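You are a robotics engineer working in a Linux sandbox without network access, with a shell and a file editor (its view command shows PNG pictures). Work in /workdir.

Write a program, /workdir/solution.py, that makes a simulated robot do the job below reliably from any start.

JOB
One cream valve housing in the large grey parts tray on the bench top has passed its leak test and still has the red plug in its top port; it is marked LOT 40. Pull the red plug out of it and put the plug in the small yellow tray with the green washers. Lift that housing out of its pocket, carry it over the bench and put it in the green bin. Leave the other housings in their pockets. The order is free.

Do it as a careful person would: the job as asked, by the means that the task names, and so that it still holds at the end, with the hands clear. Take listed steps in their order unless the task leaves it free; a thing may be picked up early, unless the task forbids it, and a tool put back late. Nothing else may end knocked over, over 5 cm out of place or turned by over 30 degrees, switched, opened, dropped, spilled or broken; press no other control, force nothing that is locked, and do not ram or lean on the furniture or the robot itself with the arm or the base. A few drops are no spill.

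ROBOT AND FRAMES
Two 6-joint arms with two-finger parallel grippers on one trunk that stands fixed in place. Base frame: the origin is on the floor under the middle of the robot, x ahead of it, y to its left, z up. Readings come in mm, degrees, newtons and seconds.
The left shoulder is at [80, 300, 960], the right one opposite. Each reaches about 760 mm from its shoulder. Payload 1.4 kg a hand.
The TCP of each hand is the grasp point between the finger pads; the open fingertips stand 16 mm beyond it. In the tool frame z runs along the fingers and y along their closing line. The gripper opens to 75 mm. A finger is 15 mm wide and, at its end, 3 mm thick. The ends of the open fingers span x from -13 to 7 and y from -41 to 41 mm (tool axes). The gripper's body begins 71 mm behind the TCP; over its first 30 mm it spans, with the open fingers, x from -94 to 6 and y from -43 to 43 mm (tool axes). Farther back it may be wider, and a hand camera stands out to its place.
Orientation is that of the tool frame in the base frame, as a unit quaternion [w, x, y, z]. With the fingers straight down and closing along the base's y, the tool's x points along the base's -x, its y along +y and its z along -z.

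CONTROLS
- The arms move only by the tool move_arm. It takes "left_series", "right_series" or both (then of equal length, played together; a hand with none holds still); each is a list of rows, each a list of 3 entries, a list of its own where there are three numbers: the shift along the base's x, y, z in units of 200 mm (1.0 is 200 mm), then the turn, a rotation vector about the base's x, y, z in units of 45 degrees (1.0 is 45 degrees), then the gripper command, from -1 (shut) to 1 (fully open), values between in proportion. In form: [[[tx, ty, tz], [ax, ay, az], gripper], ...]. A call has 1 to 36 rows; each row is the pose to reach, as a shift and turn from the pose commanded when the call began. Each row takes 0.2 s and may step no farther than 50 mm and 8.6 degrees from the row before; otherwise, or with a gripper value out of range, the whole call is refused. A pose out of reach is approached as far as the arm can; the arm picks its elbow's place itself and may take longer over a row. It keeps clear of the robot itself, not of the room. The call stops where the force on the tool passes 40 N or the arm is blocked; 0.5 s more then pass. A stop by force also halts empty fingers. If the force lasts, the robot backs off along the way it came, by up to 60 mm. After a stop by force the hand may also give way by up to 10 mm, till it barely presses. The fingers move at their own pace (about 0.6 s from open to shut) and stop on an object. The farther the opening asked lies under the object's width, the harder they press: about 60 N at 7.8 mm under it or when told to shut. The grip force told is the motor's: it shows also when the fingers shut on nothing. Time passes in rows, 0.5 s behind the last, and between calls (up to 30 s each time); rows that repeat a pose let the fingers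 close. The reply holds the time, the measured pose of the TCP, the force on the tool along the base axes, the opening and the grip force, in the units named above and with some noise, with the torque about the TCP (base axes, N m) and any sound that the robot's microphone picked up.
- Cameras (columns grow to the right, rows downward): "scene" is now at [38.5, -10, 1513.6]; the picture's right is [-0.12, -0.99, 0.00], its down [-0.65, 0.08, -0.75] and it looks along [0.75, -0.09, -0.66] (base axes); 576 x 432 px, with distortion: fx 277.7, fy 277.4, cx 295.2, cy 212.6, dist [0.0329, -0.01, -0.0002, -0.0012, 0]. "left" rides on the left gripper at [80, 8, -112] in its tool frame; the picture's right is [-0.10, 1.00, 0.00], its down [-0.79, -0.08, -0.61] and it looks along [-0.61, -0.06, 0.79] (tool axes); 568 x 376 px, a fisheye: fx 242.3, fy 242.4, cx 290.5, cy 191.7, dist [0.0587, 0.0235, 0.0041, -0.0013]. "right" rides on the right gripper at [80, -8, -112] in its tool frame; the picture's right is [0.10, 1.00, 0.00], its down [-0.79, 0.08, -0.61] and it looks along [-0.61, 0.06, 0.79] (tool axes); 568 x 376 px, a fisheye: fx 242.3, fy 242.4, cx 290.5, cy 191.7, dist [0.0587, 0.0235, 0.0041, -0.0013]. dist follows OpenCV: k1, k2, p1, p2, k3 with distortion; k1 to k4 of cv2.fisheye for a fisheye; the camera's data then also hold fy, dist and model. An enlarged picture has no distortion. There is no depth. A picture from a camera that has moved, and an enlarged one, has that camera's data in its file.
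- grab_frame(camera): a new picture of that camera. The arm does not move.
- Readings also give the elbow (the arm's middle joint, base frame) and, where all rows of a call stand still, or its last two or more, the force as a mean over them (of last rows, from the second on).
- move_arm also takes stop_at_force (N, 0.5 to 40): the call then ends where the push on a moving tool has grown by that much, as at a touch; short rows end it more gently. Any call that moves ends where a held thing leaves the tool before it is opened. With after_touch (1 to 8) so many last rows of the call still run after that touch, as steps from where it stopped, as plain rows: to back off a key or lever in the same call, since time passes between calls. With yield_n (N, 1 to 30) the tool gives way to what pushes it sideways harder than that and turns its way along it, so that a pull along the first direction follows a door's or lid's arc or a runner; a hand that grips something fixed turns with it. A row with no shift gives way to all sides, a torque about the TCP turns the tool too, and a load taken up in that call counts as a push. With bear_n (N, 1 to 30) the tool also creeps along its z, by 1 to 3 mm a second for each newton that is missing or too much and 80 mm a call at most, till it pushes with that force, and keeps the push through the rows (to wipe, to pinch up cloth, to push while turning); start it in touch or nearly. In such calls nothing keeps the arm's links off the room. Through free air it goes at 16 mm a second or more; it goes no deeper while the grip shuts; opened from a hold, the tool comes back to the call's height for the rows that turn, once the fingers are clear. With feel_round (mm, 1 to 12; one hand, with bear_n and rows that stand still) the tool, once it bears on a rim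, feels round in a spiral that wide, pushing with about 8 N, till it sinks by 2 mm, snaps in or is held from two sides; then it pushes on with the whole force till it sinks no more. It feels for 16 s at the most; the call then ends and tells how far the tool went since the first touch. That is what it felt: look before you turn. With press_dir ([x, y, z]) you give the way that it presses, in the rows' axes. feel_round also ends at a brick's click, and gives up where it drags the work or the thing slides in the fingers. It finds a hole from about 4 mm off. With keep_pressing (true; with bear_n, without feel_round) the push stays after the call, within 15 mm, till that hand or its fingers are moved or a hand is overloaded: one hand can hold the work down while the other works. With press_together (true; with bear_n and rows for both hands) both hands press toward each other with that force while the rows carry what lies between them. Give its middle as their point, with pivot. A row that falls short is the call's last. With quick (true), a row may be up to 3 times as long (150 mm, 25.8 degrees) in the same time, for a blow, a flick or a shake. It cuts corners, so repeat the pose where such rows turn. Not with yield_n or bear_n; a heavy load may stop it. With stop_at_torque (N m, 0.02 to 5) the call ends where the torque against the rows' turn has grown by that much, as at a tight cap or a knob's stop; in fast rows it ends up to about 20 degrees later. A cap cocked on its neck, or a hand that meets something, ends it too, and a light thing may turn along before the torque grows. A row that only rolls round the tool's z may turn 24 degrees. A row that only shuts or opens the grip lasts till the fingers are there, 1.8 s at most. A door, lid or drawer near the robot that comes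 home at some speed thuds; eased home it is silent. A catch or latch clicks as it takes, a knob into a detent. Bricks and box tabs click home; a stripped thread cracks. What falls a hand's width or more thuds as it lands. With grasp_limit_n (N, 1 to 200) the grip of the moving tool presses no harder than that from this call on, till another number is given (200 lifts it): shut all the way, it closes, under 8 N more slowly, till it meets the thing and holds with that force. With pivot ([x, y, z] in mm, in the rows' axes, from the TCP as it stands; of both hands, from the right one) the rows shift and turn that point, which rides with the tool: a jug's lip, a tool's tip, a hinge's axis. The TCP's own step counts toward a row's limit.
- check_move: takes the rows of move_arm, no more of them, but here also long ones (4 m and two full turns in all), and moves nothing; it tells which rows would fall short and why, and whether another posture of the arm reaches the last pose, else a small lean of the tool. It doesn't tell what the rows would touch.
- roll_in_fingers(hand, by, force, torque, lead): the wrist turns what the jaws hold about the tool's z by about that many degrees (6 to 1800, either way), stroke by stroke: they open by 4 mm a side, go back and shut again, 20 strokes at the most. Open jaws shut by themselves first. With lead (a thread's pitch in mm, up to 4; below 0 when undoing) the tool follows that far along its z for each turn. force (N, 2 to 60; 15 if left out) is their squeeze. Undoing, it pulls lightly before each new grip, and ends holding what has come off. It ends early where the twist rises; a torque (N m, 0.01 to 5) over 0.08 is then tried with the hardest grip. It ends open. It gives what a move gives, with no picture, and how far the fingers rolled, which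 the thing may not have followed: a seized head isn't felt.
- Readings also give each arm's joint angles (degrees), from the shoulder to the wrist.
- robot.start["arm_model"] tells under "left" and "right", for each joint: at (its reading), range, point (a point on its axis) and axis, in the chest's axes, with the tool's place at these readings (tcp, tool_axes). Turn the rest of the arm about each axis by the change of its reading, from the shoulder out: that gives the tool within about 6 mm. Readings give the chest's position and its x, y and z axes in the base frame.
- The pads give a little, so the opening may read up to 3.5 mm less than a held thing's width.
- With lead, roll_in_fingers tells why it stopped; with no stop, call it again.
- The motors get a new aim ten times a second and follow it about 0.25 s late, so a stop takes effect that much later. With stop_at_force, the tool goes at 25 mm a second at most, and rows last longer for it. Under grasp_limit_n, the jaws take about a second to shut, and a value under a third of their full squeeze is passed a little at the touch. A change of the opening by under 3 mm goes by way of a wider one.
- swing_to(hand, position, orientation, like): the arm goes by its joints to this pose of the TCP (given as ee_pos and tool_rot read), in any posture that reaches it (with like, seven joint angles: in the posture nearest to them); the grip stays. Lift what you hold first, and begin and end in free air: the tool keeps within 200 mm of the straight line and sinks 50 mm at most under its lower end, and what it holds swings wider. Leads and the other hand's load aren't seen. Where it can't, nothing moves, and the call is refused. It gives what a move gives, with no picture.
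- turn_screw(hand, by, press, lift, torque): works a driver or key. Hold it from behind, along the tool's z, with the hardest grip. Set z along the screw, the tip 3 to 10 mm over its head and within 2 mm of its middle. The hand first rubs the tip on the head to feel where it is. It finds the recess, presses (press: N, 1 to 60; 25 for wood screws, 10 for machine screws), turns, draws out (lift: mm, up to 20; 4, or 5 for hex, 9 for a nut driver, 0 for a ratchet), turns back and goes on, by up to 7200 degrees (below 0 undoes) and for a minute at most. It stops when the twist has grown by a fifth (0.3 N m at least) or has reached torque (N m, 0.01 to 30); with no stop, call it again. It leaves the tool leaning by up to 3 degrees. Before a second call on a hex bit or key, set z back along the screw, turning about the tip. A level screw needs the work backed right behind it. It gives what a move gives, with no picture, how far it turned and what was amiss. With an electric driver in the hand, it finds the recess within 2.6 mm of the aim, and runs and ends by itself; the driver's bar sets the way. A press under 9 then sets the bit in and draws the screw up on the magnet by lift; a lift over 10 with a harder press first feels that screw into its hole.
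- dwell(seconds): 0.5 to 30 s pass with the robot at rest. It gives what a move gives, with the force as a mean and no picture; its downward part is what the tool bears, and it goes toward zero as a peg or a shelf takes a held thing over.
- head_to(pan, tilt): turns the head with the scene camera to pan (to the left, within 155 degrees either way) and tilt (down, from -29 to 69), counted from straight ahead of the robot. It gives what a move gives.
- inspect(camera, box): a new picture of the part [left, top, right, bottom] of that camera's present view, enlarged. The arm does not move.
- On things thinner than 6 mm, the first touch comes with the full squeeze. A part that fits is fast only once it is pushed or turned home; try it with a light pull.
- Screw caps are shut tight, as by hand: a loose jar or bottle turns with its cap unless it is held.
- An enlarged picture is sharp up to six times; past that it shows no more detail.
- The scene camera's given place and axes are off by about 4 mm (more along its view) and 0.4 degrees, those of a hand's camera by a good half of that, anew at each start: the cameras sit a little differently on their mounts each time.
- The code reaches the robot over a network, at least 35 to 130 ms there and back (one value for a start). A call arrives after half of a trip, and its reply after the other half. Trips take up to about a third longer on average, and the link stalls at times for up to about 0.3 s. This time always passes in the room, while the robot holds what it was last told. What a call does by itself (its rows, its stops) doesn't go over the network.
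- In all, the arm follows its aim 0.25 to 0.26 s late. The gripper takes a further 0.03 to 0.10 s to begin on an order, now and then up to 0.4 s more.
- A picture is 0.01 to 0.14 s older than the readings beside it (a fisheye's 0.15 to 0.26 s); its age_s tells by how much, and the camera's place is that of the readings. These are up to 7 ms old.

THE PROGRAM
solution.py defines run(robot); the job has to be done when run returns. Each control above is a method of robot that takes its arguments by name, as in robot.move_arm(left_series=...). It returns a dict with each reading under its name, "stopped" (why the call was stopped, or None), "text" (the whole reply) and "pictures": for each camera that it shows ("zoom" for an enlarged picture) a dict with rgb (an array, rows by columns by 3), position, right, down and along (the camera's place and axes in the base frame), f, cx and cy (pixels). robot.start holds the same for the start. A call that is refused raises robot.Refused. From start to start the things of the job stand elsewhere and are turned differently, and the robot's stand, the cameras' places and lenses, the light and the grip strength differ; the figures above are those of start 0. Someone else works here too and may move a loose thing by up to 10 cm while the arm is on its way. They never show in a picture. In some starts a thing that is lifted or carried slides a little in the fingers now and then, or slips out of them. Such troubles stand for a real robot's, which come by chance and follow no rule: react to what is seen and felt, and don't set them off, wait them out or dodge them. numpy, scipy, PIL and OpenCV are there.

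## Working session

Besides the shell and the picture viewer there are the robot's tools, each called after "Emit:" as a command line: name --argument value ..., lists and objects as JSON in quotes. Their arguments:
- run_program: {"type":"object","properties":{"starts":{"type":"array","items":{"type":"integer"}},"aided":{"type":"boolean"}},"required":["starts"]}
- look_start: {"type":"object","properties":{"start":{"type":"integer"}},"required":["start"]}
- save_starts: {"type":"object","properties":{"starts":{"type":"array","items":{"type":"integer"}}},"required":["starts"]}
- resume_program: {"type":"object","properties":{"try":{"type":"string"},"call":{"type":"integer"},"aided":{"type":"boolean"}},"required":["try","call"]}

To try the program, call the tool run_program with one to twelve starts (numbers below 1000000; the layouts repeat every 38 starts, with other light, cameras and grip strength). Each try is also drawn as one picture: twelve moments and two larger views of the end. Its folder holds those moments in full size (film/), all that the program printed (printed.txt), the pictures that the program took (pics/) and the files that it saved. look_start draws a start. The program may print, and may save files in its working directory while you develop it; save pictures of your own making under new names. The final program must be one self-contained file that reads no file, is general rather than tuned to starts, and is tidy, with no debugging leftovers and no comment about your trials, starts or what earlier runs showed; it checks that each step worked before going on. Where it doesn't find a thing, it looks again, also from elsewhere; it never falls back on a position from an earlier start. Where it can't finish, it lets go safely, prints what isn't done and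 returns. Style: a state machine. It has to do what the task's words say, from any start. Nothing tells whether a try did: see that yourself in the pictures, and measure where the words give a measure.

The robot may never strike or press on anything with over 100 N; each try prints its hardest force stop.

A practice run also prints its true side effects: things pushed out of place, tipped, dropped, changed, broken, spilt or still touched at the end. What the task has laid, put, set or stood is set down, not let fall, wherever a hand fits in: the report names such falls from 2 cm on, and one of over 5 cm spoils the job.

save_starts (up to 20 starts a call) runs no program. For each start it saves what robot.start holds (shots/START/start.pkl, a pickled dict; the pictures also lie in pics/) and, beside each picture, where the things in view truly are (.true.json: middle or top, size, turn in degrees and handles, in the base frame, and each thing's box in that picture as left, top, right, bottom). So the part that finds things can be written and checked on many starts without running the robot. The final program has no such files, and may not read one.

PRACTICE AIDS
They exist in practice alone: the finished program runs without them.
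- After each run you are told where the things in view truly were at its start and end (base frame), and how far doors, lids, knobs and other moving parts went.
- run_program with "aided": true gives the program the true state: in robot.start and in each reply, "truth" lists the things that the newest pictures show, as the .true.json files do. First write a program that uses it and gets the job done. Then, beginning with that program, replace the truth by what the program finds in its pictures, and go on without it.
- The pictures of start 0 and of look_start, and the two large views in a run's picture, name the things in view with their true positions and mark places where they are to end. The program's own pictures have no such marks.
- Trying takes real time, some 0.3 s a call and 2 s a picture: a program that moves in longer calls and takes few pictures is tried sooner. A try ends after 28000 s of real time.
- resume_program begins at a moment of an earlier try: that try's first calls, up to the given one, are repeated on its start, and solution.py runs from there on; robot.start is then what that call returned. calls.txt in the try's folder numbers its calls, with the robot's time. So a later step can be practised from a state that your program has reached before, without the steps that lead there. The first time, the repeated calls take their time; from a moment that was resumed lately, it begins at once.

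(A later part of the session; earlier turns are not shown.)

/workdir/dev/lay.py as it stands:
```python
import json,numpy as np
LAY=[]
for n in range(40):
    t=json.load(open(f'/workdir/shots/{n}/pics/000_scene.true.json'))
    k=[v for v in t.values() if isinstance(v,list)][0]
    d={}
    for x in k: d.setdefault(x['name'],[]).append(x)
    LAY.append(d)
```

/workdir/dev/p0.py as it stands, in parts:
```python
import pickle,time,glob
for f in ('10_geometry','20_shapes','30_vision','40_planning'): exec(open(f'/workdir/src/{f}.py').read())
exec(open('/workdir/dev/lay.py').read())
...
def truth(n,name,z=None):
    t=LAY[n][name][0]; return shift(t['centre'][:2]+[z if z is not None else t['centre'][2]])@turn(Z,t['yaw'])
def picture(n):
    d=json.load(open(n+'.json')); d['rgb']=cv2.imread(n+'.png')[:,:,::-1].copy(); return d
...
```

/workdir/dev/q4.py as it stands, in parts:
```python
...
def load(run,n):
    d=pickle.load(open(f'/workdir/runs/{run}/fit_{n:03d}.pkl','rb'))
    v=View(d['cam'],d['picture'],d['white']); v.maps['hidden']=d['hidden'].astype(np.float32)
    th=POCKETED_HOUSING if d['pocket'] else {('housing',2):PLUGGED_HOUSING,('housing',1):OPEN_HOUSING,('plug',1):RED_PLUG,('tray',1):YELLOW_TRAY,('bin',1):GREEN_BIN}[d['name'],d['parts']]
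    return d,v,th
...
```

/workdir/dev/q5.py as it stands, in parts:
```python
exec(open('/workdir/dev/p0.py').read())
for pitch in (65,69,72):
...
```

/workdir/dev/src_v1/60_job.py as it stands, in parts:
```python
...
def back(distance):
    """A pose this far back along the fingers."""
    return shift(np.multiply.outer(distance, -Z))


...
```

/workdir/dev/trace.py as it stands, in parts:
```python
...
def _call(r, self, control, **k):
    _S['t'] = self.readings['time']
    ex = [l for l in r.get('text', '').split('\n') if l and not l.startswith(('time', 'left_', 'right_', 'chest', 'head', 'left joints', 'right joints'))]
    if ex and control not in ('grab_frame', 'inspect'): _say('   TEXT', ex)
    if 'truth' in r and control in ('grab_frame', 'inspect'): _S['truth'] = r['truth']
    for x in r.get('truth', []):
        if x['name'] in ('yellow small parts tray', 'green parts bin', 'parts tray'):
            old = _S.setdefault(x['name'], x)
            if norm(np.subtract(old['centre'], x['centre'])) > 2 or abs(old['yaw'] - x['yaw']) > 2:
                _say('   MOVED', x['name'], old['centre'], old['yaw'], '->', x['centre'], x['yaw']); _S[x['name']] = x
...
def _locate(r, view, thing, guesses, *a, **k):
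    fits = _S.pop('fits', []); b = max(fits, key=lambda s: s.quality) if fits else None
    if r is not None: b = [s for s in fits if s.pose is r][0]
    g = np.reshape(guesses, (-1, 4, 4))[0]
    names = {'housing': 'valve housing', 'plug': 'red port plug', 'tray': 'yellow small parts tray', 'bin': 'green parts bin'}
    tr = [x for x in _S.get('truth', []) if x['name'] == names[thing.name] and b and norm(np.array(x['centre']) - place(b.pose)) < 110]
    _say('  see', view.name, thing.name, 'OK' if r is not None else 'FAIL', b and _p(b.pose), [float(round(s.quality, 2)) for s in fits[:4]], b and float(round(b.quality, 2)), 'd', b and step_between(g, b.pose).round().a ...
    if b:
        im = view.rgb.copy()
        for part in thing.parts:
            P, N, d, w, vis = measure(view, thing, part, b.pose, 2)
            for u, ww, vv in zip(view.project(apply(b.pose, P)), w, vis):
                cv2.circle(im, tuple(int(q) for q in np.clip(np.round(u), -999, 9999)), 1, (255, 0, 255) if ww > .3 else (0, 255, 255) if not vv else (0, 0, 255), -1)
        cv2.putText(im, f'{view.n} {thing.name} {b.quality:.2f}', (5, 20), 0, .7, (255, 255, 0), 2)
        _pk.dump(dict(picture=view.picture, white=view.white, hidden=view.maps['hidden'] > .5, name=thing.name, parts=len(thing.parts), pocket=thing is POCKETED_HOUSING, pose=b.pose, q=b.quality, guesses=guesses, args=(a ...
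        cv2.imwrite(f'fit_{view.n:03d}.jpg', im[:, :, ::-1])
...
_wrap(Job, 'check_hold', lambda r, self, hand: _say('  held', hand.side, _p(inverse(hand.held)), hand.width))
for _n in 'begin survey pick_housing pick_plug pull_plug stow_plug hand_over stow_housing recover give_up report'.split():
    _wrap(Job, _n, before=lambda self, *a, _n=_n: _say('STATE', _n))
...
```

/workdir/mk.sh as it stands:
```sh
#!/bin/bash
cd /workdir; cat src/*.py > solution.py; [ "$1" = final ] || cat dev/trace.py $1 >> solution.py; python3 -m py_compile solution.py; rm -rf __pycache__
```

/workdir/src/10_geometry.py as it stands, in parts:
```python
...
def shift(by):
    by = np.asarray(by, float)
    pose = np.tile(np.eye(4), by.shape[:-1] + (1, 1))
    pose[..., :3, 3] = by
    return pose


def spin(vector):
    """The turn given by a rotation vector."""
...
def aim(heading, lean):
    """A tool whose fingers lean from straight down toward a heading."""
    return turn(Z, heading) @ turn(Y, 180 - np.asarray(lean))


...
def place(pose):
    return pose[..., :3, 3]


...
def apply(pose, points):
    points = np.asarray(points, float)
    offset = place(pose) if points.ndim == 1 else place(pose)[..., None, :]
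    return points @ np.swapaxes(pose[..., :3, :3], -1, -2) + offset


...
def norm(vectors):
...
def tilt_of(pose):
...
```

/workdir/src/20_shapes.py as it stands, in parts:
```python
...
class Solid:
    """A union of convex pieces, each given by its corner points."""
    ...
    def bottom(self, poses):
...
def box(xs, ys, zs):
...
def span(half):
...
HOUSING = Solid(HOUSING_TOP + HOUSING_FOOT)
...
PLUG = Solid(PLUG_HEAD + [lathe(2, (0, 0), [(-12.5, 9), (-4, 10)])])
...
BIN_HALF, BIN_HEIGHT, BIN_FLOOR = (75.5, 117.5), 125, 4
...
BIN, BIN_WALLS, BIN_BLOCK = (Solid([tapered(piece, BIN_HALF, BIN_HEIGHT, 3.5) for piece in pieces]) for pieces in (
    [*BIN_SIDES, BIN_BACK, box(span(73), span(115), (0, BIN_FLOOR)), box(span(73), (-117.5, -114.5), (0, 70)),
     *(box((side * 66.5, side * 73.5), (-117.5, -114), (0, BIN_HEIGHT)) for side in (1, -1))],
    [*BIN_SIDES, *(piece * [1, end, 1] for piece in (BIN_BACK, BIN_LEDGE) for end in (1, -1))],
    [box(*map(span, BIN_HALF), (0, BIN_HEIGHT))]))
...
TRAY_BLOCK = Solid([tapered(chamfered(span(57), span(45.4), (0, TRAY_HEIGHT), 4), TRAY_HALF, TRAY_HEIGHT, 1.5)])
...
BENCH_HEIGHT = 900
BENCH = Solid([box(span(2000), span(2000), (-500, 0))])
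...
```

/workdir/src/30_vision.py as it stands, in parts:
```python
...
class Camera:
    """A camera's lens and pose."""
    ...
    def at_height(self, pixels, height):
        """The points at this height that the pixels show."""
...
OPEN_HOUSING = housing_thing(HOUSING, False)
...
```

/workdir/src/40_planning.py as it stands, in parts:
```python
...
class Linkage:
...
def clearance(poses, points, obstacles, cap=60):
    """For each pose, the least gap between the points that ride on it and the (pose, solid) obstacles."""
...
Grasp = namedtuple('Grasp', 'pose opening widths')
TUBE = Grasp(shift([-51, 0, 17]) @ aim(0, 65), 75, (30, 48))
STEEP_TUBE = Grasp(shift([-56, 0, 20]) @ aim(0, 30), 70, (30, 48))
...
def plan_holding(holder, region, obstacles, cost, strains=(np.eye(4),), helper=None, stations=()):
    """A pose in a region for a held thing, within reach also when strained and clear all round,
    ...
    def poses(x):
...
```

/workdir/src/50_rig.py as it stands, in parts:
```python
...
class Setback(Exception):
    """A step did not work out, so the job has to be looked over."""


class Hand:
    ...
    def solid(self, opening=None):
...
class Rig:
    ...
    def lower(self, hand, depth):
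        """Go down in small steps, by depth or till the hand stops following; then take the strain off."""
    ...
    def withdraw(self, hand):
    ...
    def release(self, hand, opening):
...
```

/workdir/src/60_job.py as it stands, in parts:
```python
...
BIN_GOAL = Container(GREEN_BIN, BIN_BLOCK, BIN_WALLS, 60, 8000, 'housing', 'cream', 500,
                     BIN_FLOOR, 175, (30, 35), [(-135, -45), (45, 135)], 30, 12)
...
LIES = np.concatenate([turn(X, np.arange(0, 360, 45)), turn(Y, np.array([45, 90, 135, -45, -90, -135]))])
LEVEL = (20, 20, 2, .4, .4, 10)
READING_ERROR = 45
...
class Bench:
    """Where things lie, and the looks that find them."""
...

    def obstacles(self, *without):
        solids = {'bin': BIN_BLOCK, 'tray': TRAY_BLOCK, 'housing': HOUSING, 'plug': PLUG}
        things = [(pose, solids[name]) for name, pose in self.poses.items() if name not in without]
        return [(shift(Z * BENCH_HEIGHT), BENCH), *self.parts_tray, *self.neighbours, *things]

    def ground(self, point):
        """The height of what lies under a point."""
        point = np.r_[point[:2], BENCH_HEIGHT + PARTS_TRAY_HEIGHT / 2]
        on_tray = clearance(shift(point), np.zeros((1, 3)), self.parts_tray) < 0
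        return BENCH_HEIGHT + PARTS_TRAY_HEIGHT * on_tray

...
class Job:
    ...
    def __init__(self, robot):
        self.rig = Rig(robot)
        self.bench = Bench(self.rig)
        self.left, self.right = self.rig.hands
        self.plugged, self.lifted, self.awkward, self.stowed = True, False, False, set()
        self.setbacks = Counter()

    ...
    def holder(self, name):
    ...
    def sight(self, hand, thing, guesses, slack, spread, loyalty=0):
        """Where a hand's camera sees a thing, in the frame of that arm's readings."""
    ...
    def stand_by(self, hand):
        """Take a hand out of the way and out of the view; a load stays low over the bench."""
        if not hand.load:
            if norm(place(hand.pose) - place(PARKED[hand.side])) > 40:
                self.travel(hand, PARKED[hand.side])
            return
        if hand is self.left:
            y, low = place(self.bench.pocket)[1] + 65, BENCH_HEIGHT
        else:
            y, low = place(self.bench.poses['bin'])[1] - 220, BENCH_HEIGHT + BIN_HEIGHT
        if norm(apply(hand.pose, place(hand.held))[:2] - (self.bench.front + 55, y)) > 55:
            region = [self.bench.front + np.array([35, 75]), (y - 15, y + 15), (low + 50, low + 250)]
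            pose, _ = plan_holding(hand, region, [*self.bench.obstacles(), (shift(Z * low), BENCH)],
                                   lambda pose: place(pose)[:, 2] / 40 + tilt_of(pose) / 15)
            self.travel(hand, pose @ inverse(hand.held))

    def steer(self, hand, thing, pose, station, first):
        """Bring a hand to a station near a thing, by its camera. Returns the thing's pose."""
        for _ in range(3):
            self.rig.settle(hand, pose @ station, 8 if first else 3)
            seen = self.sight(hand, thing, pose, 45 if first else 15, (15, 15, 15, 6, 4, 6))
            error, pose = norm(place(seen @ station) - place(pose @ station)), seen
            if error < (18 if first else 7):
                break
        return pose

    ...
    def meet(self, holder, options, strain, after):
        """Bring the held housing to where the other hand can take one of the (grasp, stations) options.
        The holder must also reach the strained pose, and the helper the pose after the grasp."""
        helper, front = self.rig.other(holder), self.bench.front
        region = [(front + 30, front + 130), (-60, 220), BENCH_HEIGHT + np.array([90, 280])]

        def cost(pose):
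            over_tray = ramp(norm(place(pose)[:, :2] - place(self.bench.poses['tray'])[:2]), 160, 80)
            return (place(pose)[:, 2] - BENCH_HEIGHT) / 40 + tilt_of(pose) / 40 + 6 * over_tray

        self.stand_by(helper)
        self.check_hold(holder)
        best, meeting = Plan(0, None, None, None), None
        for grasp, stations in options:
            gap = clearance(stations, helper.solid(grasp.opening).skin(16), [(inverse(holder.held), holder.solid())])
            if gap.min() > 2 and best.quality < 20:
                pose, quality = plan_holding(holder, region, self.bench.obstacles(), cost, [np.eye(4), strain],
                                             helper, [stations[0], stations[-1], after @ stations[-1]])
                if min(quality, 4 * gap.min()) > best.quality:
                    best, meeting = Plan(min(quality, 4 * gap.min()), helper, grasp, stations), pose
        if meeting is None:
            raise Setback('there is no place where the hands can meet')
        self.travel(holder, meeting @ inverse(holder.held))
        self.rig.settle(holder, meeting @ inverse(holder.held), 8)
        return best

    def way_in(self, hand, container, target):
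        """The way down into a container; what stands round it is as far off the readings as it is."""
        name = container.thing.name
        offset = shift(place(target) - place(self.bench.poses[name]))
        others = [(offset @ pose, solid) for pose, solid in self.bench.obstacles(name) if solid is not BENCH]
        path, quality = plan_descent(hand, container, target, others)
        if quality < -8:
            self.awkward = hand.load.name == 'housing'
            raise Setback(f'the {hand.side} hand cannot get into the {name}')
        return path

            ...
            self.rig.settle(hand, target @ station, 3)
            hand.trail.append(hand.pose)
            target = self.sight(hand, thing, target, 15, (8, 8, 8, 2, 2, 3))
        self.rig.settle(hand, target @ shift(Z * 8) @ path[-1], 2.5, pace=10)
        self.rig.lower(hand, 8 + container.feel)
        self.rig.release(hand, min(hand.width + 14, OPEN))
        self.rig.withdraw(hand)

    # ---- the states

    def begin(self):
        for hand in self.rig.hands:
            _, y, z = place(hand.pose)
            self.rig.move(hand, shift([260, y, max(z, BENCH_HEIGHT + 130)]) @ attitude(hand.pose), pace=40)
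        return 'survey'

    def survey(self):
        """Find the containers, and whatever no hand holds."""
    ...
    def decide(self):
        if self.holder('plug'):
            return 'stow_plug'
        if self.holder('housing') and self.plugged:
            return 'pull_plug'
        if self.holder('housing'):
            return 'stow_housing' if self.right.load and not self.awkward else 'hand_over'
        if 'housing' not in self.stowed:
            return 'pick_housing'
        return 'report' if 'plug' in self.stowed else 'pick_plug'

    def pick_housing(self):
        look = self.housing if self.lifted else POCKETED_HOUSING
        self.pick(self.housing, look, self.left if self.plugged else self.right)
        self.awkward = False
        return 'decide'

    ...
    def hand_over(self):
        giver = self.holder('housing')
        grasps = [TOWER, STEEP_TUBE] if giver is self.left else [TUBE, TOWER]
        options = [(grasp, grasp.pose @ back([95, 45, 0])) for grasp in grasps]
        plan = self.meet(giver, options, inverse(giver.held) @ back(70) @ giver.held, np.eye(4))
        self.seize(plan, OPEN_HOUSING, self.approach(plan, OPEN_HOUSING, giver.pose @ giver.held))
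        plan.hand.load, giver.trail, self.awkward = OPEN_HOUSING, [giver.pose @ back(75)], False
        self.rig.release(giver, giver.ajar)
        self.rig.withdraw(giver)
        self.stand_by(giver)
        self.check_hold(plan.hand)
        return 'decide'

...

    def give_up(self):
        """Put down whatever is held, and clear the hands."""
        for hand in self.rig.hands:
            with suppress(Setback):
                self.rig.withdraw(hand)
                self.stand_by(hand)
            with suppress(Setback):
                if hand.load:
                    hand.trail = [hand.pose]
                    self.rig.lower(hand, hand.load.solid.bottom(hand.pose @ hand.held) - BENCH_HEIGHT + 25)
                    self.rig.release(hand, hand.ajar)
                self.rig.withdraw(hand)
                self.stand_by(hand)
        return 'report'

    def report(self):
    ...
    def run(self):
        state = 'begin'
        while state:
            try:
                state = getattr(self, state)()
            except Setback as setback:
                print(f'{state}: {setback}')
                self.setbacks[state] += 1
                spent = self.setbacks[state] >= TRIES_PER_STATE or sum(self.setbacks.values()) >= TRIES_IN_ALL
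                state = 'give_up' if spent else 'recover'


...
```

View /workdir/runs/019_start3/film.png

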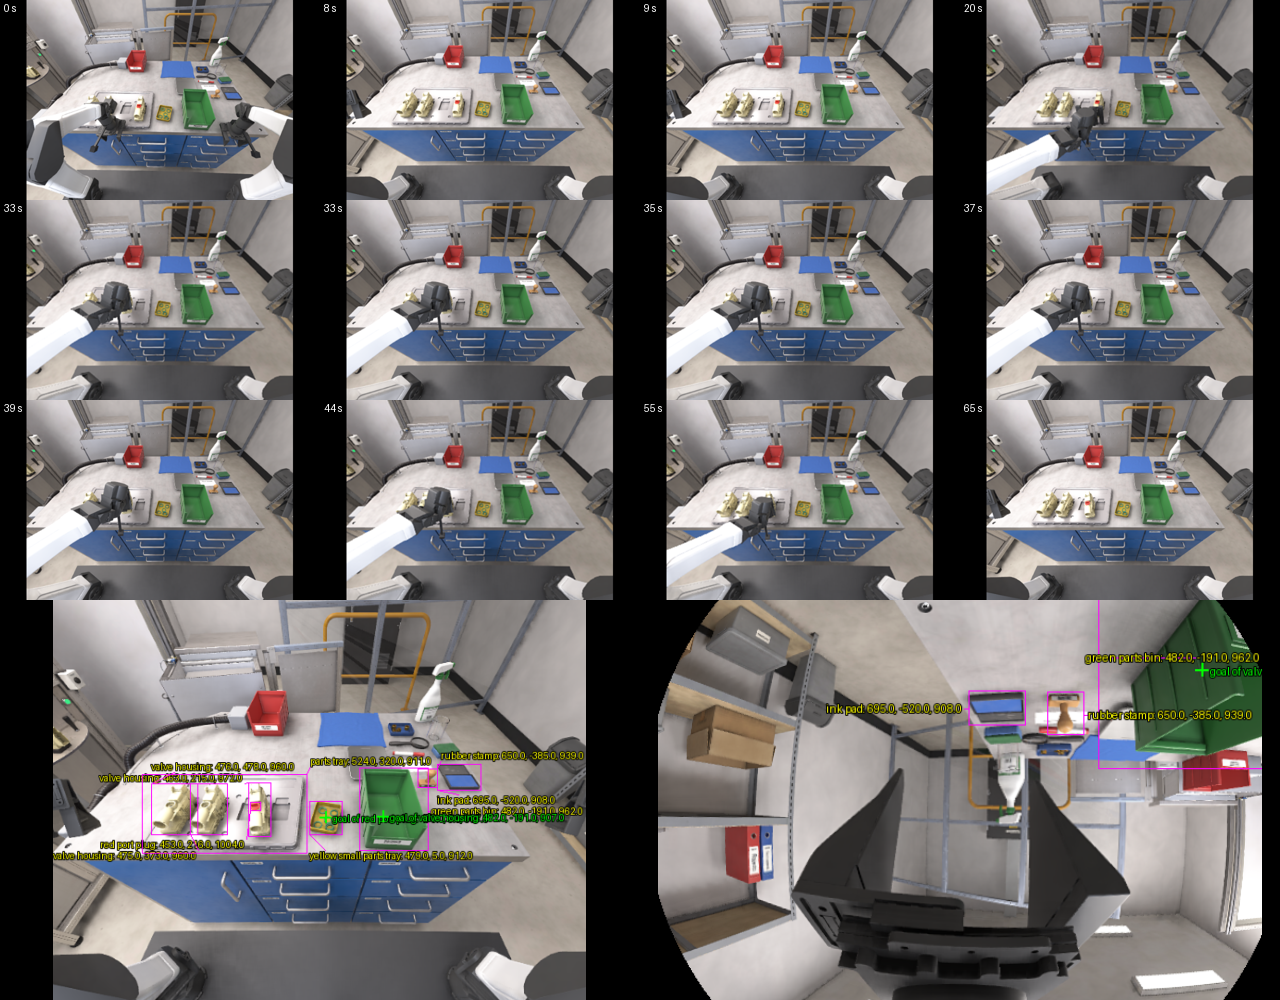

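```bash
cd /workdir && python3 - <<'E'
import re
def sub(f,a,b):
    s=open(f).read(); assert s.count(a)==1,(f,a,s.count(a)); open(f,'w').write(s.replace(a,b))
sub('src/40_planning.py',"TUBE = Grasp(shift([-51, 0, 17]) @ aim(0, 65), 75, (30, 48))","TUBE = Grasp(shift([-54, 0, 17]) @ aim(0, 68), 75, (30, 48))")
sub('src/50_rig.py','''    """A step did not work out, so the job has to be looked over."""
''','''    """A step did not work out. The remedy names the state to go on with."""

    def __init__(self, reason, remedy='recover'):
        super().__init__(reason)
        self.remedy = remedy
''')
J='src/60_job.py'
sub(J,"LEVEL = (20","TILTS = spin(np.vstack([np.zeros(3), 8 * np.eye(3), -8 * np.eye(3)]))\nLEVEL = (20")
sub(J,'''    def ground(self, point):''','''    def free_spot(self, side):
        """A place along the front of the bench, toward one side, with room round it for a load."""
        spots = shift(np.outer(place(self.pocket)[1] + np.arange(65, -650, -15), Y) + X * (self.front + 55))
        things = [obstacle for obstacle in self.obstacles() if obstacle[1] is not BENCH and obstacle not in self.parts_tray]
        gaps = clearance(spots, Z * (BENCH_HEIGHT + np.array([[15], [50]])), things, 70)
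        return place(spots[np.argmax(gaps + place(spots)[:, 1] * (.2 if side == 'left' else -.03))])[:2]

    def ground(self, point):''')
sub(J,'''        if hand is self.left:
            y, low = place(self.bench.pocket)[1] + 65, BENCH_HEIGHT
        else:
            y, low = place(self.bench.poses['bin'])[1] - 220, BENCH_HEIGHT + BIN_HEIGHT
        if norm(apply(hand.pose, place(hand.held))[:2] - (self.bench.front + 55, y)) > 55:
            region = [self.bench.front + np.array([35, 75]), (y - 15, y + 15), (low + 50, low + 250)]
            pose, _ = plan_holding(hand, region, [*self.bench.obstacles(), (shift(Z * low), BENCH)],
                                   lambda pose: place(pose)[:, 2] / 40 + tilt_of(pose) / 15)
''','''        x, y = self.bench.free_spot(hand.side)
        if norm(apply(hand.pose, place(hand.held))[:2] - (x, y)) > 45:
            region = [(x - 20, x + 20), (y - 12, y + 12), BENCH_HEIGHT + np.array([50, 250])]
            pose, _ = plan_holding(hand, region, self.bench.obstacles(),
                                   lambda pose: place(pose)[:, 2] / 40 + tilt_of(pose) / 15)
''')
sub(J,"seen = self.sight(hand, thing, pose, 45 if first else 15, (15, 15, 15, 6, 4, 6))","seen = self.sight(hand, thing, pose @ TILTS, 45 if first else 15, (15, 15, 15, 5, 5, 5), .004)")
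sub(J,"self.plugged, self.lifted, self.awkward, self.stowed = True, False, False, set()","self.plugged, self.lifted, self.stowed = True, False, set()")
sub(J,"raise Setback('there is no place where the hands can meet')","raise Setback('there is no place where the hands can meet', 'put_down')")
sub(J,'''            self.awkward = hand.load.name == 'housing'
            raise Setback(f'the {hand.side} hand cannot get into the {name}')''','''            raise Setback(f'the {hand.side} hand cannot get into the {name}',
                          'hand_over' if container is BIN_GOAL else 'put_down')''')
sub(J,"return 'stow_housing' if self.right.load and not self.awkward else 'hand_over'","return 'stow_housing' if self.right.load else 'hand_over'")
sub(J,"        self.awkward = False\n","")
sub(J,"plan.hand.load, giver.trail, self.awkward = OPEN_HOUSING, [giver.pose @ back(75)], False","plan.hand.load, giver.trail = OPEN_HOUSING, [giver.pose @ back(75)]")
sub(J,'''    def give_up(self):
        """Put down whatever is held, and clear the hands."""
        for hand in self.rig.hands:
            with suppress(Setback):
                self.rig.withdraw(hand)
                self.stand_by(hand)
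            with suppress(Setback):
                if hand.load:
                    hand.trail = [hand.pose]
                    self.rig.lower(hand, hand.load.solid.bottom(hand.pose @ hand.held) - BENCH_HEIGHT + 25)
                    self.rig.release(hand, hand.ajar)
                self.rig.withdraw(hand)
                self.stand_by(hand)
        return 'report'
''','''    def put_down(self):
        """Put down what is held awkwardly, so that it can be taken up anew."""
        self.unload(self.holder('plug') or self.holder('housing'))
        return 'survey'

    def give_up(self):
        for hand in self.rig.hands:
            for step in (self.rig.withdraw, self.unload, self.stand_by):
                with suppress(Setback):
                    step(hand)
        return 'report'
''')
sub(J,'''    # ---- the states
''','''    def unload(self, hand):
        """Set a hand's load, if it has one, down on the bench."""
        if hand.load:
            self.stand_by(hand)
            hand.trail = [hand.pose]
            self.rig.lower(hand, hand.load.solid.bottom(hand.pose @ hand.held) - BENCH_HEIGHT + 25)
            self.rig.release(hand, hand.ajar)
            self.rig.withdraw(hand)

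    # ---- the states
''')
sub(J,"state = 'give_up' if spent else 'recover'","state = 'give_up' if spent else setback.remedy")
sub(J,"things = [obstacle for obstacle in self.obstacles() if obstacle[1] is not BENCH and obstacle not in self.parts_tray]","things = self.neighbours + self.things()")
sub(J,'''    def obstacles(self, *without):
        solids = {'bin': BIN_BLOCK, 'tray': TRAY_BLOCK, 'housing': HOUSING, 'plug': PLUG}
        things = [(pose, solids[name]) for name, pose in self.poses.items() if name not in without]
        return [(shift(Z * BENCH_HEIGHT), BENCH), *self.parts_tray, *self.neighbours, *things]
''','''    def things(self, without=None):
        solids = {'bin': BIN_BLOCK, 'tray': TRAY_BLOCK, 'housing': HOUSING, 'plug': PLUG}
        return self.neighbours + [(pose, solids[name]) for name, pose in self.poses.items() if name != without]

    def obstacles(self):
        return [(shift(Z * BENCH_HEIGHT), BENCH), *self.parts_tray, *self.things()]
''')
sub(J,'''        things = self.neighbours + self.things()
        gaps = clearance(spots, Z * (BENCH_HEIGHT + np.array([[15], [50]])), things, 70)''','''        gaps = clearance(spots, Z * (BENCH_HEIGHT + np.array([[15], [50]])), self.things(), 70)''')
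sub(J,"others = [(offset @ pose, solid) for pose, solid in self.bench.obstacles(name) if solid is not BENCH]","others = [(offset @ pose, solid) for pose, solid in self.bench.parts_tray + self.bench.things(without=name)]")
sub('dev/trace.py',"recover give_up","recover put_down give_up")
E
./mk.sh; cat > dev/q6.py <<'E'
exec(open('/workdir/dev/p0.py').read())
for f in ('50_rig','60_job'): exec(open(f'/workdir/src/{f}.py').read())
for n in range(38):
    b=Bench(None); hp=shift(np.array(LAY[n]['red port plug'][0]['centre'])-[-5.1,0,33]); b.pocket=hp
    b.poses={'bin':truth(n,'green parts bin',900),'tray':truth(n,'yellow small parts tray',900)}
    b.neighbours=[(hp,Solid([box(span(76),(y-30,y+30),span(52))])) for y in (210,315)]
    print(n,place(hp)[:2],'bin',(place(b.poses['bin'])-place(hp))[:2],'tray',(place(b.poses['tray'])-place(hp))[:2],'L',b.free_spot('left')-place(hp)[:2],'R',b.free_spot('right')-place(hp)[:2], round(norm(b.free_spot('right')-(80,-300))))
E
python3 dev/q6.py
```

```text
0 [526.1 163. ] bin [   8.9 -438. ] tray [  28.9 -177. ] L [-25.  65.] R [ -25. -640.] 457
1 [526.1 263. ] bin [  -2.1 -490. ] tray [   0.9 -223. ] L [-25.  65.] R [ -25. -640.] 428
2 [476.1 113. ] bin [ -28.1 -452. ] tray [  80.9 -206. ] L [-25.  65.] R [ -25. -100.] 485
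3 [476.1 163. ] bin [   5.9 -354. ] tray [   2.9 -158. ] L [-25.  65.] R [ -25. -640.] 411
4 [526.1 213. ] bin [  34.9 -407. ] tray [  82.9 -186. ] L [-25.  65.] R [ -25. -640.] 440
5 [576.1 213. ] bin [ -10.1 -470. ] tray [  41.9 -229. ] L [-25.  65.] R [-25. -85.] 636
6 [576.1 163. ] bin [ -62.1 -448. ] tray [ -18.1 -224. ] L [-25.  65.] R [ -25. -640.] 503
7 [526.1 263. ] bin [ -14.1 -479. ] tray [ -45.1 -248. ] L [-25.  65.] R [ -25. -130.] 604
8 [526.1 213. ] bin [  26.9 -449. ] tray [ -41.1 -189. ] L [-25.  65.] R [ -25. -640.] 440
9 [476.1 163. ] bin [ -18.1 -450. ] tray [  12.9 -188. ] L [-25.  65.] R [ -25. -640.] 411
10 [526.1 163. ] bin [  -1.1 -432. ] tray [ -25.1 -160. ] L [-25.  65.] R [ -25. -640.] 457
11 [526.1 163. ] bin [   9.9 -393. ] tray [ -18.1 -184. ] L [-25.  65.] R [ -25. -640.] 457
12 [476.1 113. ] bin [   8.9 -440. ] tray [  95.9 -198. ] L [-25.  65.] R [ -25. -190.] 433
13 [476.1 213. ] bin [  18.9 -462. ] tray [  26.9 -194. ] L [-25.  65.] R [ -25. -640.] 392
14 [526.1 113. ] bin [ -26.1 -423. ] tray [  85.9 -149. ] L [-25.  65.] R [ -25. -640.] 478
15 [526.1 163. ] bin [ -25.1 -410. ] tray [  12.9 -164. ] L [-25.  65.] R [ -25. -640.] 457
16 [526.1 213. ] bin [  -8.1 -424. ] tray [ -36.1 -148. ] L [-25.  65.] R [ -25. -640.] 440
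17 [476.1 163. ] bin [ -48.1 -406. ] tray [ -20.1 -195. ] L [-25.  65.] R [ -25. -640.] 411
18 [526.1 163. ] bin [   6.9 -393. ] tray [  52.9 -167. ] L [-25.  65.] R [ -25. -640.] 457
19 [526.1 163. ] bin [ -20.1 -476. ] tray [ -41.1 -214. ] L [-25.  65.] R [ -25. -640.] 457
20 [576.1 163. ] bin [  -1.1 -486. ] tray [ -54.1 -194. ] L [-25.  65.] R [ -25. -640.] 503
21 [476.1 113. ] bin [  39.9 -477. ] tray [  53.9 -181. ] L [-25.  65.] R [ -25. -295.] 389
22 [526.1 213. ] bin [ -21.1 -412. ] tray [  -5.1 -199. ] L [-25.  65.] R [ -25. -640.] 440
23 [576.1 162. ] bin [   3.9 -474. ] tray [  30.9 -251. ] L [-25.  65.] R [ -25. -115.] 585
24 [526.1 213. ] bin [ -12.1 -465. ] tray [ -73.1 -184. ] L [-25.  65.] R [ -25. -640.] 440
25 [576.1 163. ] bin [  -1.1 -401. ] tray [   9.9 -158. ] L [-25.  65.] R [ -25. -640.] 503
26 [476.1 213. ] bin [ -21.1 -456. ] tray [  98.9 -200. ] L [-25.  65.] R [ -25. -640.] 392
27 [526.1 213. ] bin [ -30.1 -465. ] tray [  75.9 -228. ] L [-25.  65.] R [ -25. -640.] 440
28 [526.1 163. ] bin [ -47.1 -369. ] tray [  28.9 -152. ] L [-25.  65.] R [ -25. -640.] 457
29 [526.1 213. ] bin [ -20.1 -451. ] tray [  10.9 -165. ] L [-25.  65.] R [ -25. -640.] 440
30 [576.1 163. ] bin [  28.9 -417. ] tray [  81.9 -181. ] L [-25.  65.] R [ -25. -640.] 503
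31 [526.1 163. ] bin [  17.9 -432. ] tray [  34.9 -161. ] L [-25.  65.] R [ -25. -640.] 457
32 [476.1 113. ] bin [   5.9 -381. ] tray [  15.9 -194. ] L [-25.  65.] R [ -25. -640.] 435
33 [526.1 163. ] bin [ -25.1 -455. ] tray [  82.9 -271. ] L [-25.  65.] R [ -25. -640.] 457
34 [526.1 163. ] bin [ -10.1 -411. ] tray [ -20.1 -196. ] L [-25.  65.] R [ -25. -640.] 457
35 [526.1 163. ] bin [ -14.1 -486. ] tray [ -37.1 -314. ] L [-25.  65.] R [ -25. -640.] 457
36 [576.1 163. ] bin [ -12.1 -429. ] tray [  -9.1 -198. ] L [-25.  65.] R [ -25. -640.] 503
37 [526.1 163. ] bin [  33.9 -394. ] tray [ -48.1 -175. ] L [-25.  65.] R [ -25. -640.] 457
```

```bash
cd /workdir && python3 - <<'E'
exec(open('/workdir/dev/p0.py').read())
f=sorted(glob.glob('runs/019_start3/pics/*scene.png'))[-1][:-4]; c=Camera(picture(f)); print(f,c.at_height([(515,277)],900))
E
```

```text
runs/019_start3/pics/060_scene [[ 342.8 -598.8  900. ]]
```

Emit:
run_program --starts '[3,9,10,11,12,13]' --aided true

```text
start 3: the program ran to its end; ended at 261 s after 274 calls; force stops 0; side effects: none; picture: runs/020_start3/film.png
truly, at the start (base frame, mm): valve housing middle [476.0, 163.0, 960.0], turned 0.0 degrees; red port plug middle [471.0, 163.0, 993.0], turned 0.0 degrees; yellow small parts tray middle [479.0, 5.0, 912.0], turned -11.0 degrees; green parts bin middle [482.0, -191.0, 962.0], turned -92.0 degrees; valve housing middle [476.0, 373.0, 960.0], turned 0.0 degrees; parts tray middle [525.0, 320.0, 911.0], turned 90.0 degrees; top spares drawer middle [517.0, -363.0, 762.0], slid to 0.0 (shut 0.0, open 400.0); valve housing middle [476.0, 478.0, 960.0], turned 0.0 degrees; fibre sealing washer middle [454.0, 31.0, 905.0], turned -11.0 degrees; top tool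 drawer middle [517.0, 82.0, 762.0], slid to 0.0 (shut 0.0, open 400.0); fibre sealing washer middle [445.0, -7.0, 908.0], turned -11.0 degrees; fibre sealing washer middle [474.0, -2.0, 905.0], turned -11.0 degrees; fibre sealing washer middle [512.0, 16.0, 908.0], turned -11.0 degrees; rubber stamp middle [650.0, -385.0, 939.0], turned -90.0 degrees; second spares drawer middle [511.0, -363.0, 589.0], slid to 0.0 (shut 0.0, open 400.0); fibre sealing washer middle [503.0, -23.0, 905.0], turned -11.0 degrees
truly, at the end (base frame, mm): valve housing middle [416.0, 234.0, 973.0], turned 21.0 degrees; red port plug middle [405.0, 230.0, 1005.0], turned 21.0 degrees; yellow small parts tray middle [479.0, 5.0, 912.0], turned -11.0 degrees; green parts bin middle [482.0, -191.0, 962.0], turned -92.0 degrees; valve housing middle [476.0, 478.0, 960.0], turned 0.0 degrees; valve housing middle [475.0, 373.0, 960.0], turned 0.0 degrees; parts tray middle [524.0, 320.0, 911.0], turned 90.0 degrees; rubber stamp middle [650.0, -385.0, 939.0], turned -90.0 degrees; ink pad middle [695.0, -520.0, 908.0], turned -90.0 degrees; top spares drawer middle [517.0, -363.0, 762.0], slid to 0.0 (shut 0.0, open 400.0)
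truly, parts that move: top spares drawer slides from 0 (shut) to 400 (open) mm: 0 at the start, 0 to 0 on the way, 0 at the end; top tool drawer slides from 0 (shut) to 400 (open) mm: 0 at the start, 0 to 0 on the way, 0 at the end; second spares drawer slides from 0 (shut) to 400 (open) mm: 0 at the start, 0 to 0 on the way, 0 at the end; second tool drawer slides from 0 (shut) to 400 (open) mm: 0 at the start, 0 to 0 on the way, 0 at the end
pull_plug: there is no place where the hands can meet
pull_plug: there is no place where the hands can meet
pick_housing: the right camera does not find the housing
pick_housing: the right camera does not find the housing
pull_plug: there is no place where the hands can meet
pull_plug: there is no place where the hands can meet
pull_plug: there is no place where the hands can meet
Not done: the plug is still in the housing; the plug was not seen in the yellow tray; the housing was not seen in the green bin

start 9: the program ran to its end; ended at 217 s after 230 calls; force stops 0; side effects: none; picture: runs/020_start9/film.png
truly, at the start (base frame, mm): valve housing middle [476.0, 163.0, 960.0], turned 0.0 degrees; red port plug middle [471.0, 163.0, 993.0], turned 0.0 degrees; yellow small parts tray middle [489.0, -25.0, 912.0], turned -165.0 degrees; green parts bin middle [458.0, -287.0, 962.0], turned -133.0 degrees; valve housing middle [476.0, 373.0, 960.0], turned 0.0 degrees; parts tray middle [525.0, 320.0, 911.0], turned 90.0 degrees; valve housing middle [476.0, 478.0, 960.0], turned 0.0 degrees; fibre sealing washer middle [455.0, -10.0, 905.0], turned -165.0 degrees; fibre sealing washer middle [514.0, 0.0, 908.0], turned -165.0 degrees; fibre sealing washer middle [491.0, -16.0, 905.0], turned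 -165.0 degrees; fibre sealing washer middle [465.0, -49.0, 908.0], turned -165.0 degrees; top spares drawer middle [517.0, -363.0, 762.0], slid to 0.0 (shut 0.0, open 400.0); fibre sealing washer middle [462.0, -52.0, 905.0], turned -165.0 degrees; top tool drawer middle [517.0, 82.0, 762.0], slid to 0.0 (shut 0.0, open 400.0); fibre sealing washer middle [523.0, -37.0, 905.0], turned -165.0 degrees; rubber stamp middle [650.0, -385.0, 939.0], turned -90.0 degrees
truly, at the end (base frame, mm): valve housing middle [466.0, -284.0, 955.0], turned 136.0 degrees; red port plug middle [486.0, -23.0, 920.0], turned -54.0 degrees; yellow small parts tray middle [489.0, -25.0, 912.0], turned -165.0 degrees; green parts bin middle [458.0, -287.0, 962.0], turned -133.0 degrees; valve housing middle [476.0, 478.0, 960.0], turned 0.0 degrees; valve housing middle [476.0, 373.0, 960.0], turned 0.0 degrees; parts tray middle [525.0, 320.0, 911.0], turned 90.0 degrees; rubber stamp middle [650.0, -385.0, 939.0], turned -90.0 degrees
truly, parts that move: top spares drawer slides from 0 (shut) to 400 (open) mm: 0 at the start, 0 to 0 on the way, 0 at the end; top tool drawer slides from 0 (shut) to 400 (open) mm: 0 at the start, 0 to 0 on the way, 0 at the end; second tool drawer slides from 0 (shut) to 400 (open) mm: 0 at the start, 0 to 0 on the way, 0 at the end; parts scale tare button slides from 0 (shut) to 2 (open) mm: -0 at the start, -0 to -0 on the way, -0 at the end
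pull_plug: there is no place where the hands can meet
pick_housing: the left camera does not find the housing
Done: plug in the tray, housing in the bin

start 10: the program ran to its end; ended at 170 s after 165 calls; force stops 0; side effects: none; picture: runs/020_start10/film.png
truly, at the start (base frame, mm): valve housing middle [526.0, 163.0, 960.0], turned 0.0 degrees; red port plug middle [521.0, 163.0, 993.0], turned 0.0 degrees; yellow small parts tray middle [501.0, 3.0, 912.0], turned 80.0 degrees; green parts bin middle [525.0, -269.0, 962.0], turned 41.0 degrees; valve housing middle [526.0, 373.0, 960.0], turned 0.0 degrees; parts tray middle [575.0, 320.0, 911.0], turned 90.0 degrees; valve housing middle [526.0, 478.0, 960.0], turned 0.0 degrees; top spares drawer middle [567.0, -363.0, 762.0], slid to 0.0 (shut 0.0, open 400.0); fibre sealing washer middle [489.0, 35.0, 908.0], turned 80.0 degrees; fibre sealing washer middle [529.0, 28.0, 905.0], turned 80.0 degrees; top tool drawer middle [567.0, 82.0, 762.0], slid to 0.0 (shut 0.0, open 400.0); fibre sealing washer middle [508.0, -2.0, 905.0], turned 80.0 degrees; fibre sealing washer middle [475.0, -23.0, 905.0], turned 80.0 degrees; fibre sealing washer middle [513.0, -31.0, 908.0], turned 80.0 degrees; second spares drawer middle [561.0, -363.0, 589.0], slid to 0.0 (shut 0.0, open 400.0); rubber stamp middle [700.0, -385.0, 939.0], turned -90.0 degrees
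truly, at the end (base frame, mm): valve housing middle [536.0, -261.0, 955.0], turned 127.0 degrees; red port plug middle [505.0, 16.0, 919.0], turned -52.0 degrees; yellow small parts tray middle [501.0, 3.0, 912.0], turned 80.0 degrees; green parts bin middle [525.0, -269.0, 962.0], turned 41.0 degrees; valve housing middle [526.0, 478.0, 960.0], turned 0.0 degrees; valve housing middle [526.0, 373.0, 960.0], turned 0.0 degrees; parts tray middle [575.0, 320.0, 911.0], turned 90.0 degrees
truly, parts that move: top spares drawer slides from 0 (shut) to 400 (open) mm: 0 at the start, 0 to 0 on the way, 0 at the end; top tool drawer slides from 0 (shut) to 400 (open) mm: 0 at the start, 0 to 0 on the way, 0 at the end; second spares drawer slides from 0 (shut) to 400 (open) mm: 0 at the start, 0 to 0 on the way, 0 at the end; second tool drawer slides from 0 (shut) to 400 (open) mm: 0 at the start, 0 to 0 on the way, 0 at the end; parts scale tare button slides from 0 (shut) to 2 (open) mm: -0 at the start, -0 to -0 on the way, -0 at the end
Done: plug in the tray, housing in the bin

start 11: the program ran to its end; ended at 161 s after 153 calls; force stops 0; side effects: none; picture: runs/020_start11/film.png
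truly, at the start (base frame, mm): valve housing middle [526.0, 163.0, 960.0], turned 0.0 degrees; red port plug middle [521.0, 163.0, 993.0], turned 0.0 degrees; yellow small parts tray middle [508.0, -21.0, 912.0], turned -40.0 degrees; green parts bin middle [536.0, -230.0, 962.0], turned 177.0 degrees; valve housing middle [526.0, 373.0, 960.0], turned 0.0 degrees; parts tray middle [575.0, 320.0, 911.0], turned 90.0 degrees; valve housing middle [526.0, 478.0, 960.0], turned 0.0 degrees; top spares drawer middle [567.0, -363.0, 762.0], slid to 0.0 (shut 0.0, open 400.0); fibre sealing washer middle [515.0, -57.0, 905.0], turned -40.0 degrees; fibre sealing washer middle [469.0, -14.0, 905.0], turned -40.0 degrees; fibre sealing washer middle [473.0, -15.0, 908.0], turned -40.0 degrees; fibre sealing washer middle [500.0, -25.0, 905.0], turned -40.0 degrees; fibre sealing washer middle [499.0, 14.0, 905.0], turned -40.0 degrees; fibre sealing washer middle [542.0, -27.0, 908.0], turned -40.0 degrees; top tool drawer middle [567.0, 82.0, 762.0], slid to 0.0 (shut 0.0, open 400.0); second spares drawer middle [561.0, -363.0, 589.0], slid to 0.0 (shut 0.0, open 400.0)
truly, at the end (base frame, mm): valve housing middle [540.0, -215.0, 955.0], turned -98.0 degrees; red port plug middle [515.0, -13.0, 919.0], turned -91.0 degrees; yellow small parts tray middle [508.0, -21.0, 912.0], turned -40.0 degrees; green parts bin middle [536.0, -230.0, 962.0], turned 177.0 degrees; valve housing middle [526.0, 478.0, 960.0], turned 0.0 degrees; valve housing middle [526.0, 373.0, 960.0], turned 0.0 degrees; parts tray middle [575.0, 320.0, 911.0], turned 90.0 degrees
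truly, parts that move: top spares drawer slides from 0 (shut) to 400 (open) mm: 0 at the start, 0 to 0 on the way, 0 at the end; top tool drawer slides from 0 (shut) to 400 (open) mm: 0 at the start, 0 to 0 on the way, 0 at the end; second spares drawer slides from 0 (shut) to 400 (open) mm: 0 at the start, 0 to 0 on the way, 0 at the end; second tool drawer slides from 0 (shut) to 400 (open) mm: 0 at the start, 0 to 0 on the way, 0 at the end; parts scale tare button slides from 0 (shut) to 2 (open) mm: -0 at the start, -0 to -0 on the way, -0 at the end
Done: plug in the tray, housing in the bin

start 12: the program ran to its end; ended at 159 s after 157 calls; force stops 0; side effects: none; picture: runs/020_start12/film.png
truly, at the start (base frame, mm): valve housing middle [476.0, 113.0, 960.0], turned 0.0 degrees; red port plug middle [471.0, 113.0, 993.0], turned 0.0 degrees; yellow small parts tray middle [572.0, -85.0, 912.0], turned 72.0 degrees; green parts bin middle [485.0, -327.0, 962.0], turned -155.0 degrees; valve housing middle [476.0, 323.0, 960.0], turned 0.0 degrees; valve housing middle [476.0, 428.0, 960.0], turned 0.0 degrees; parts tray middle [525.0, 270.0, 911.0], turned 90.0 degrees; top spares drawer middle [517.0, -413.0, 762.0], slid to 0.0 (shut 0.0, open 400.0); rubber stamp middle [650.0, -435.0, 939.0], turned -90.0 degrees; top tool drawer middle [517.0, 32.0, 762.0], slid to 0.0 (shut 0.0, open 400.0)
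truly, at the end (base frame, mm): valve housing middle [494.0, -332.0, 955.0], turned 106.0 degrees; red port plug middle [579.0, -80.0, 920.0], turned -83.0 degrees; yellow small parts tray middle [572.0, -85.0, 912.0], turned 72.0 degrees; green parts bin middle [485.0, -327.0, 962.0], turned -155.0 degrees; valve housing middle [476.0, 428.0, 960.0], turned 0.0 degrees; valve housing middle [475.0, 323.0, 960.0], turned 0.0 degrees; parts tray middle [525.0, 270.0, 911.0], turned 90.0 degrees; top spares drawer middle [517.0, -413.0, 762.0], slid to 0.0 (shut 0.0, open 400.0)
truly, parts that move: top spares drawer slides from 0 (shut) to 400 (open) mm: 0 at the start, 0 to 0 on the way, 0 at the end; top tool drawer slides from 0 (shut) to 400 (open) mm: 0 at the start, 0 to 0 on the way, 0 at the end; second tool drawer slides from 0 (shut) to 400 (open) mm: 0 at the start, 0 to 0 on the way, 0 at the end; parts scale tare button slides from 0 (shut) to 2 (open) mm: -0 at the start, -0 to -0 on the way, -0 at the end
Done: plug in the tray, housing in the bin

start 13: the program ran to its end; ended at 154 s after 154 calls; force stops 0; side effects: none; picture: runs/020_start13/film.png
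truly, at the start (base frame, mm): valve housing middle [476.0, 213.0, 960.0], turned 0.0 degrees; red port plug middle [471.0, 213.0, 993.0], turned 0.0 degrees; yellow small parts tray middle [503.0, 19.0, 912.0], turned -172.0 degrees; green parts bin middle [495.0, -249.0, 962.0], turned -95.0 degrees; parts tray middle [525.0, 370.0, 911.0], turned 90.0 degrees; valve housing middle [476.0, 423.0, 960.0], turned 0.0 degrees; top spares drawer middle [517.0, -313.0, 762.0], slid to 0.0 (shut 0.0, open 400.0); fibre sealing washer middle [471.0, 38.0, 905.0], turned -172.0 degrees; top tool drawer middle [517.0, 132.0, 762.0], slid to 0.0 (shut 0.0, open 400.0); fibre sealing washer middle [506.0, 27.0, 905.0], turned -172.0 degrees; fibre sealing washer middle [476.0, -2.0, 908.0], turned -172.0 degrees; fibre sealing washer middle [531.0, 41.0, 908.0], turned -172.0 degrees; valve housing middle [476.0, 528.0, 960.0], turned 0.0 degrees; fibre sealing washer middle [536.0, 2.0, 905.0], turned -172.0 degrees; second spares drawer middle [511.0, -313.0, 589.0], slid to 0.0 (shut 0.0, open 400.0); second tool drawer middle [511.0, 132.0, 589.0], slid to 0.0 (shut 0.0, open 400.0)
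truly, at the end (base frame, mm): valve housing middle [501.0, -249.0, 955.0], turned 175.0 degrees; red port plug middle [502.0, 27.0, 920.0], turned -75.0 degrees; yellow small parts tray middle [503.0, 19.0, 912.0], turned -172.0 degrees; green parts bin middle [495.0, -249.0, 962.0], turned -95.0 degrees; valve housing middle [476.0, 528.0, 960.0], turned 0.0 degrees; valve housing middle [476.0, 423.0, 960.0], turned 0.0 degrees; parts tray middle [525.0, 370.0, 911.0], turned 90.0 degrees
truly, parts that move: top spares drawer slides from 0 (shut) to 400 (open) mm: 0 at the start, 0 to 0 on the way, 0 at the end; top tool drawer slides from 0 (shut) to 400 (open) mm: 0 at the start, 0 to 0 on the way, 0 at the end; second spares drawer slides from 0 (shut) to 400 (open) mm: 0 at the start, 0 to 0 on the way, 0 at the end; second tool drawer slides from 0 (shut) to 400 (open) mm: 0 at the start, 0 to 0 on the way, 0 at the end
Done: plug in the tray, housing in the bin
```

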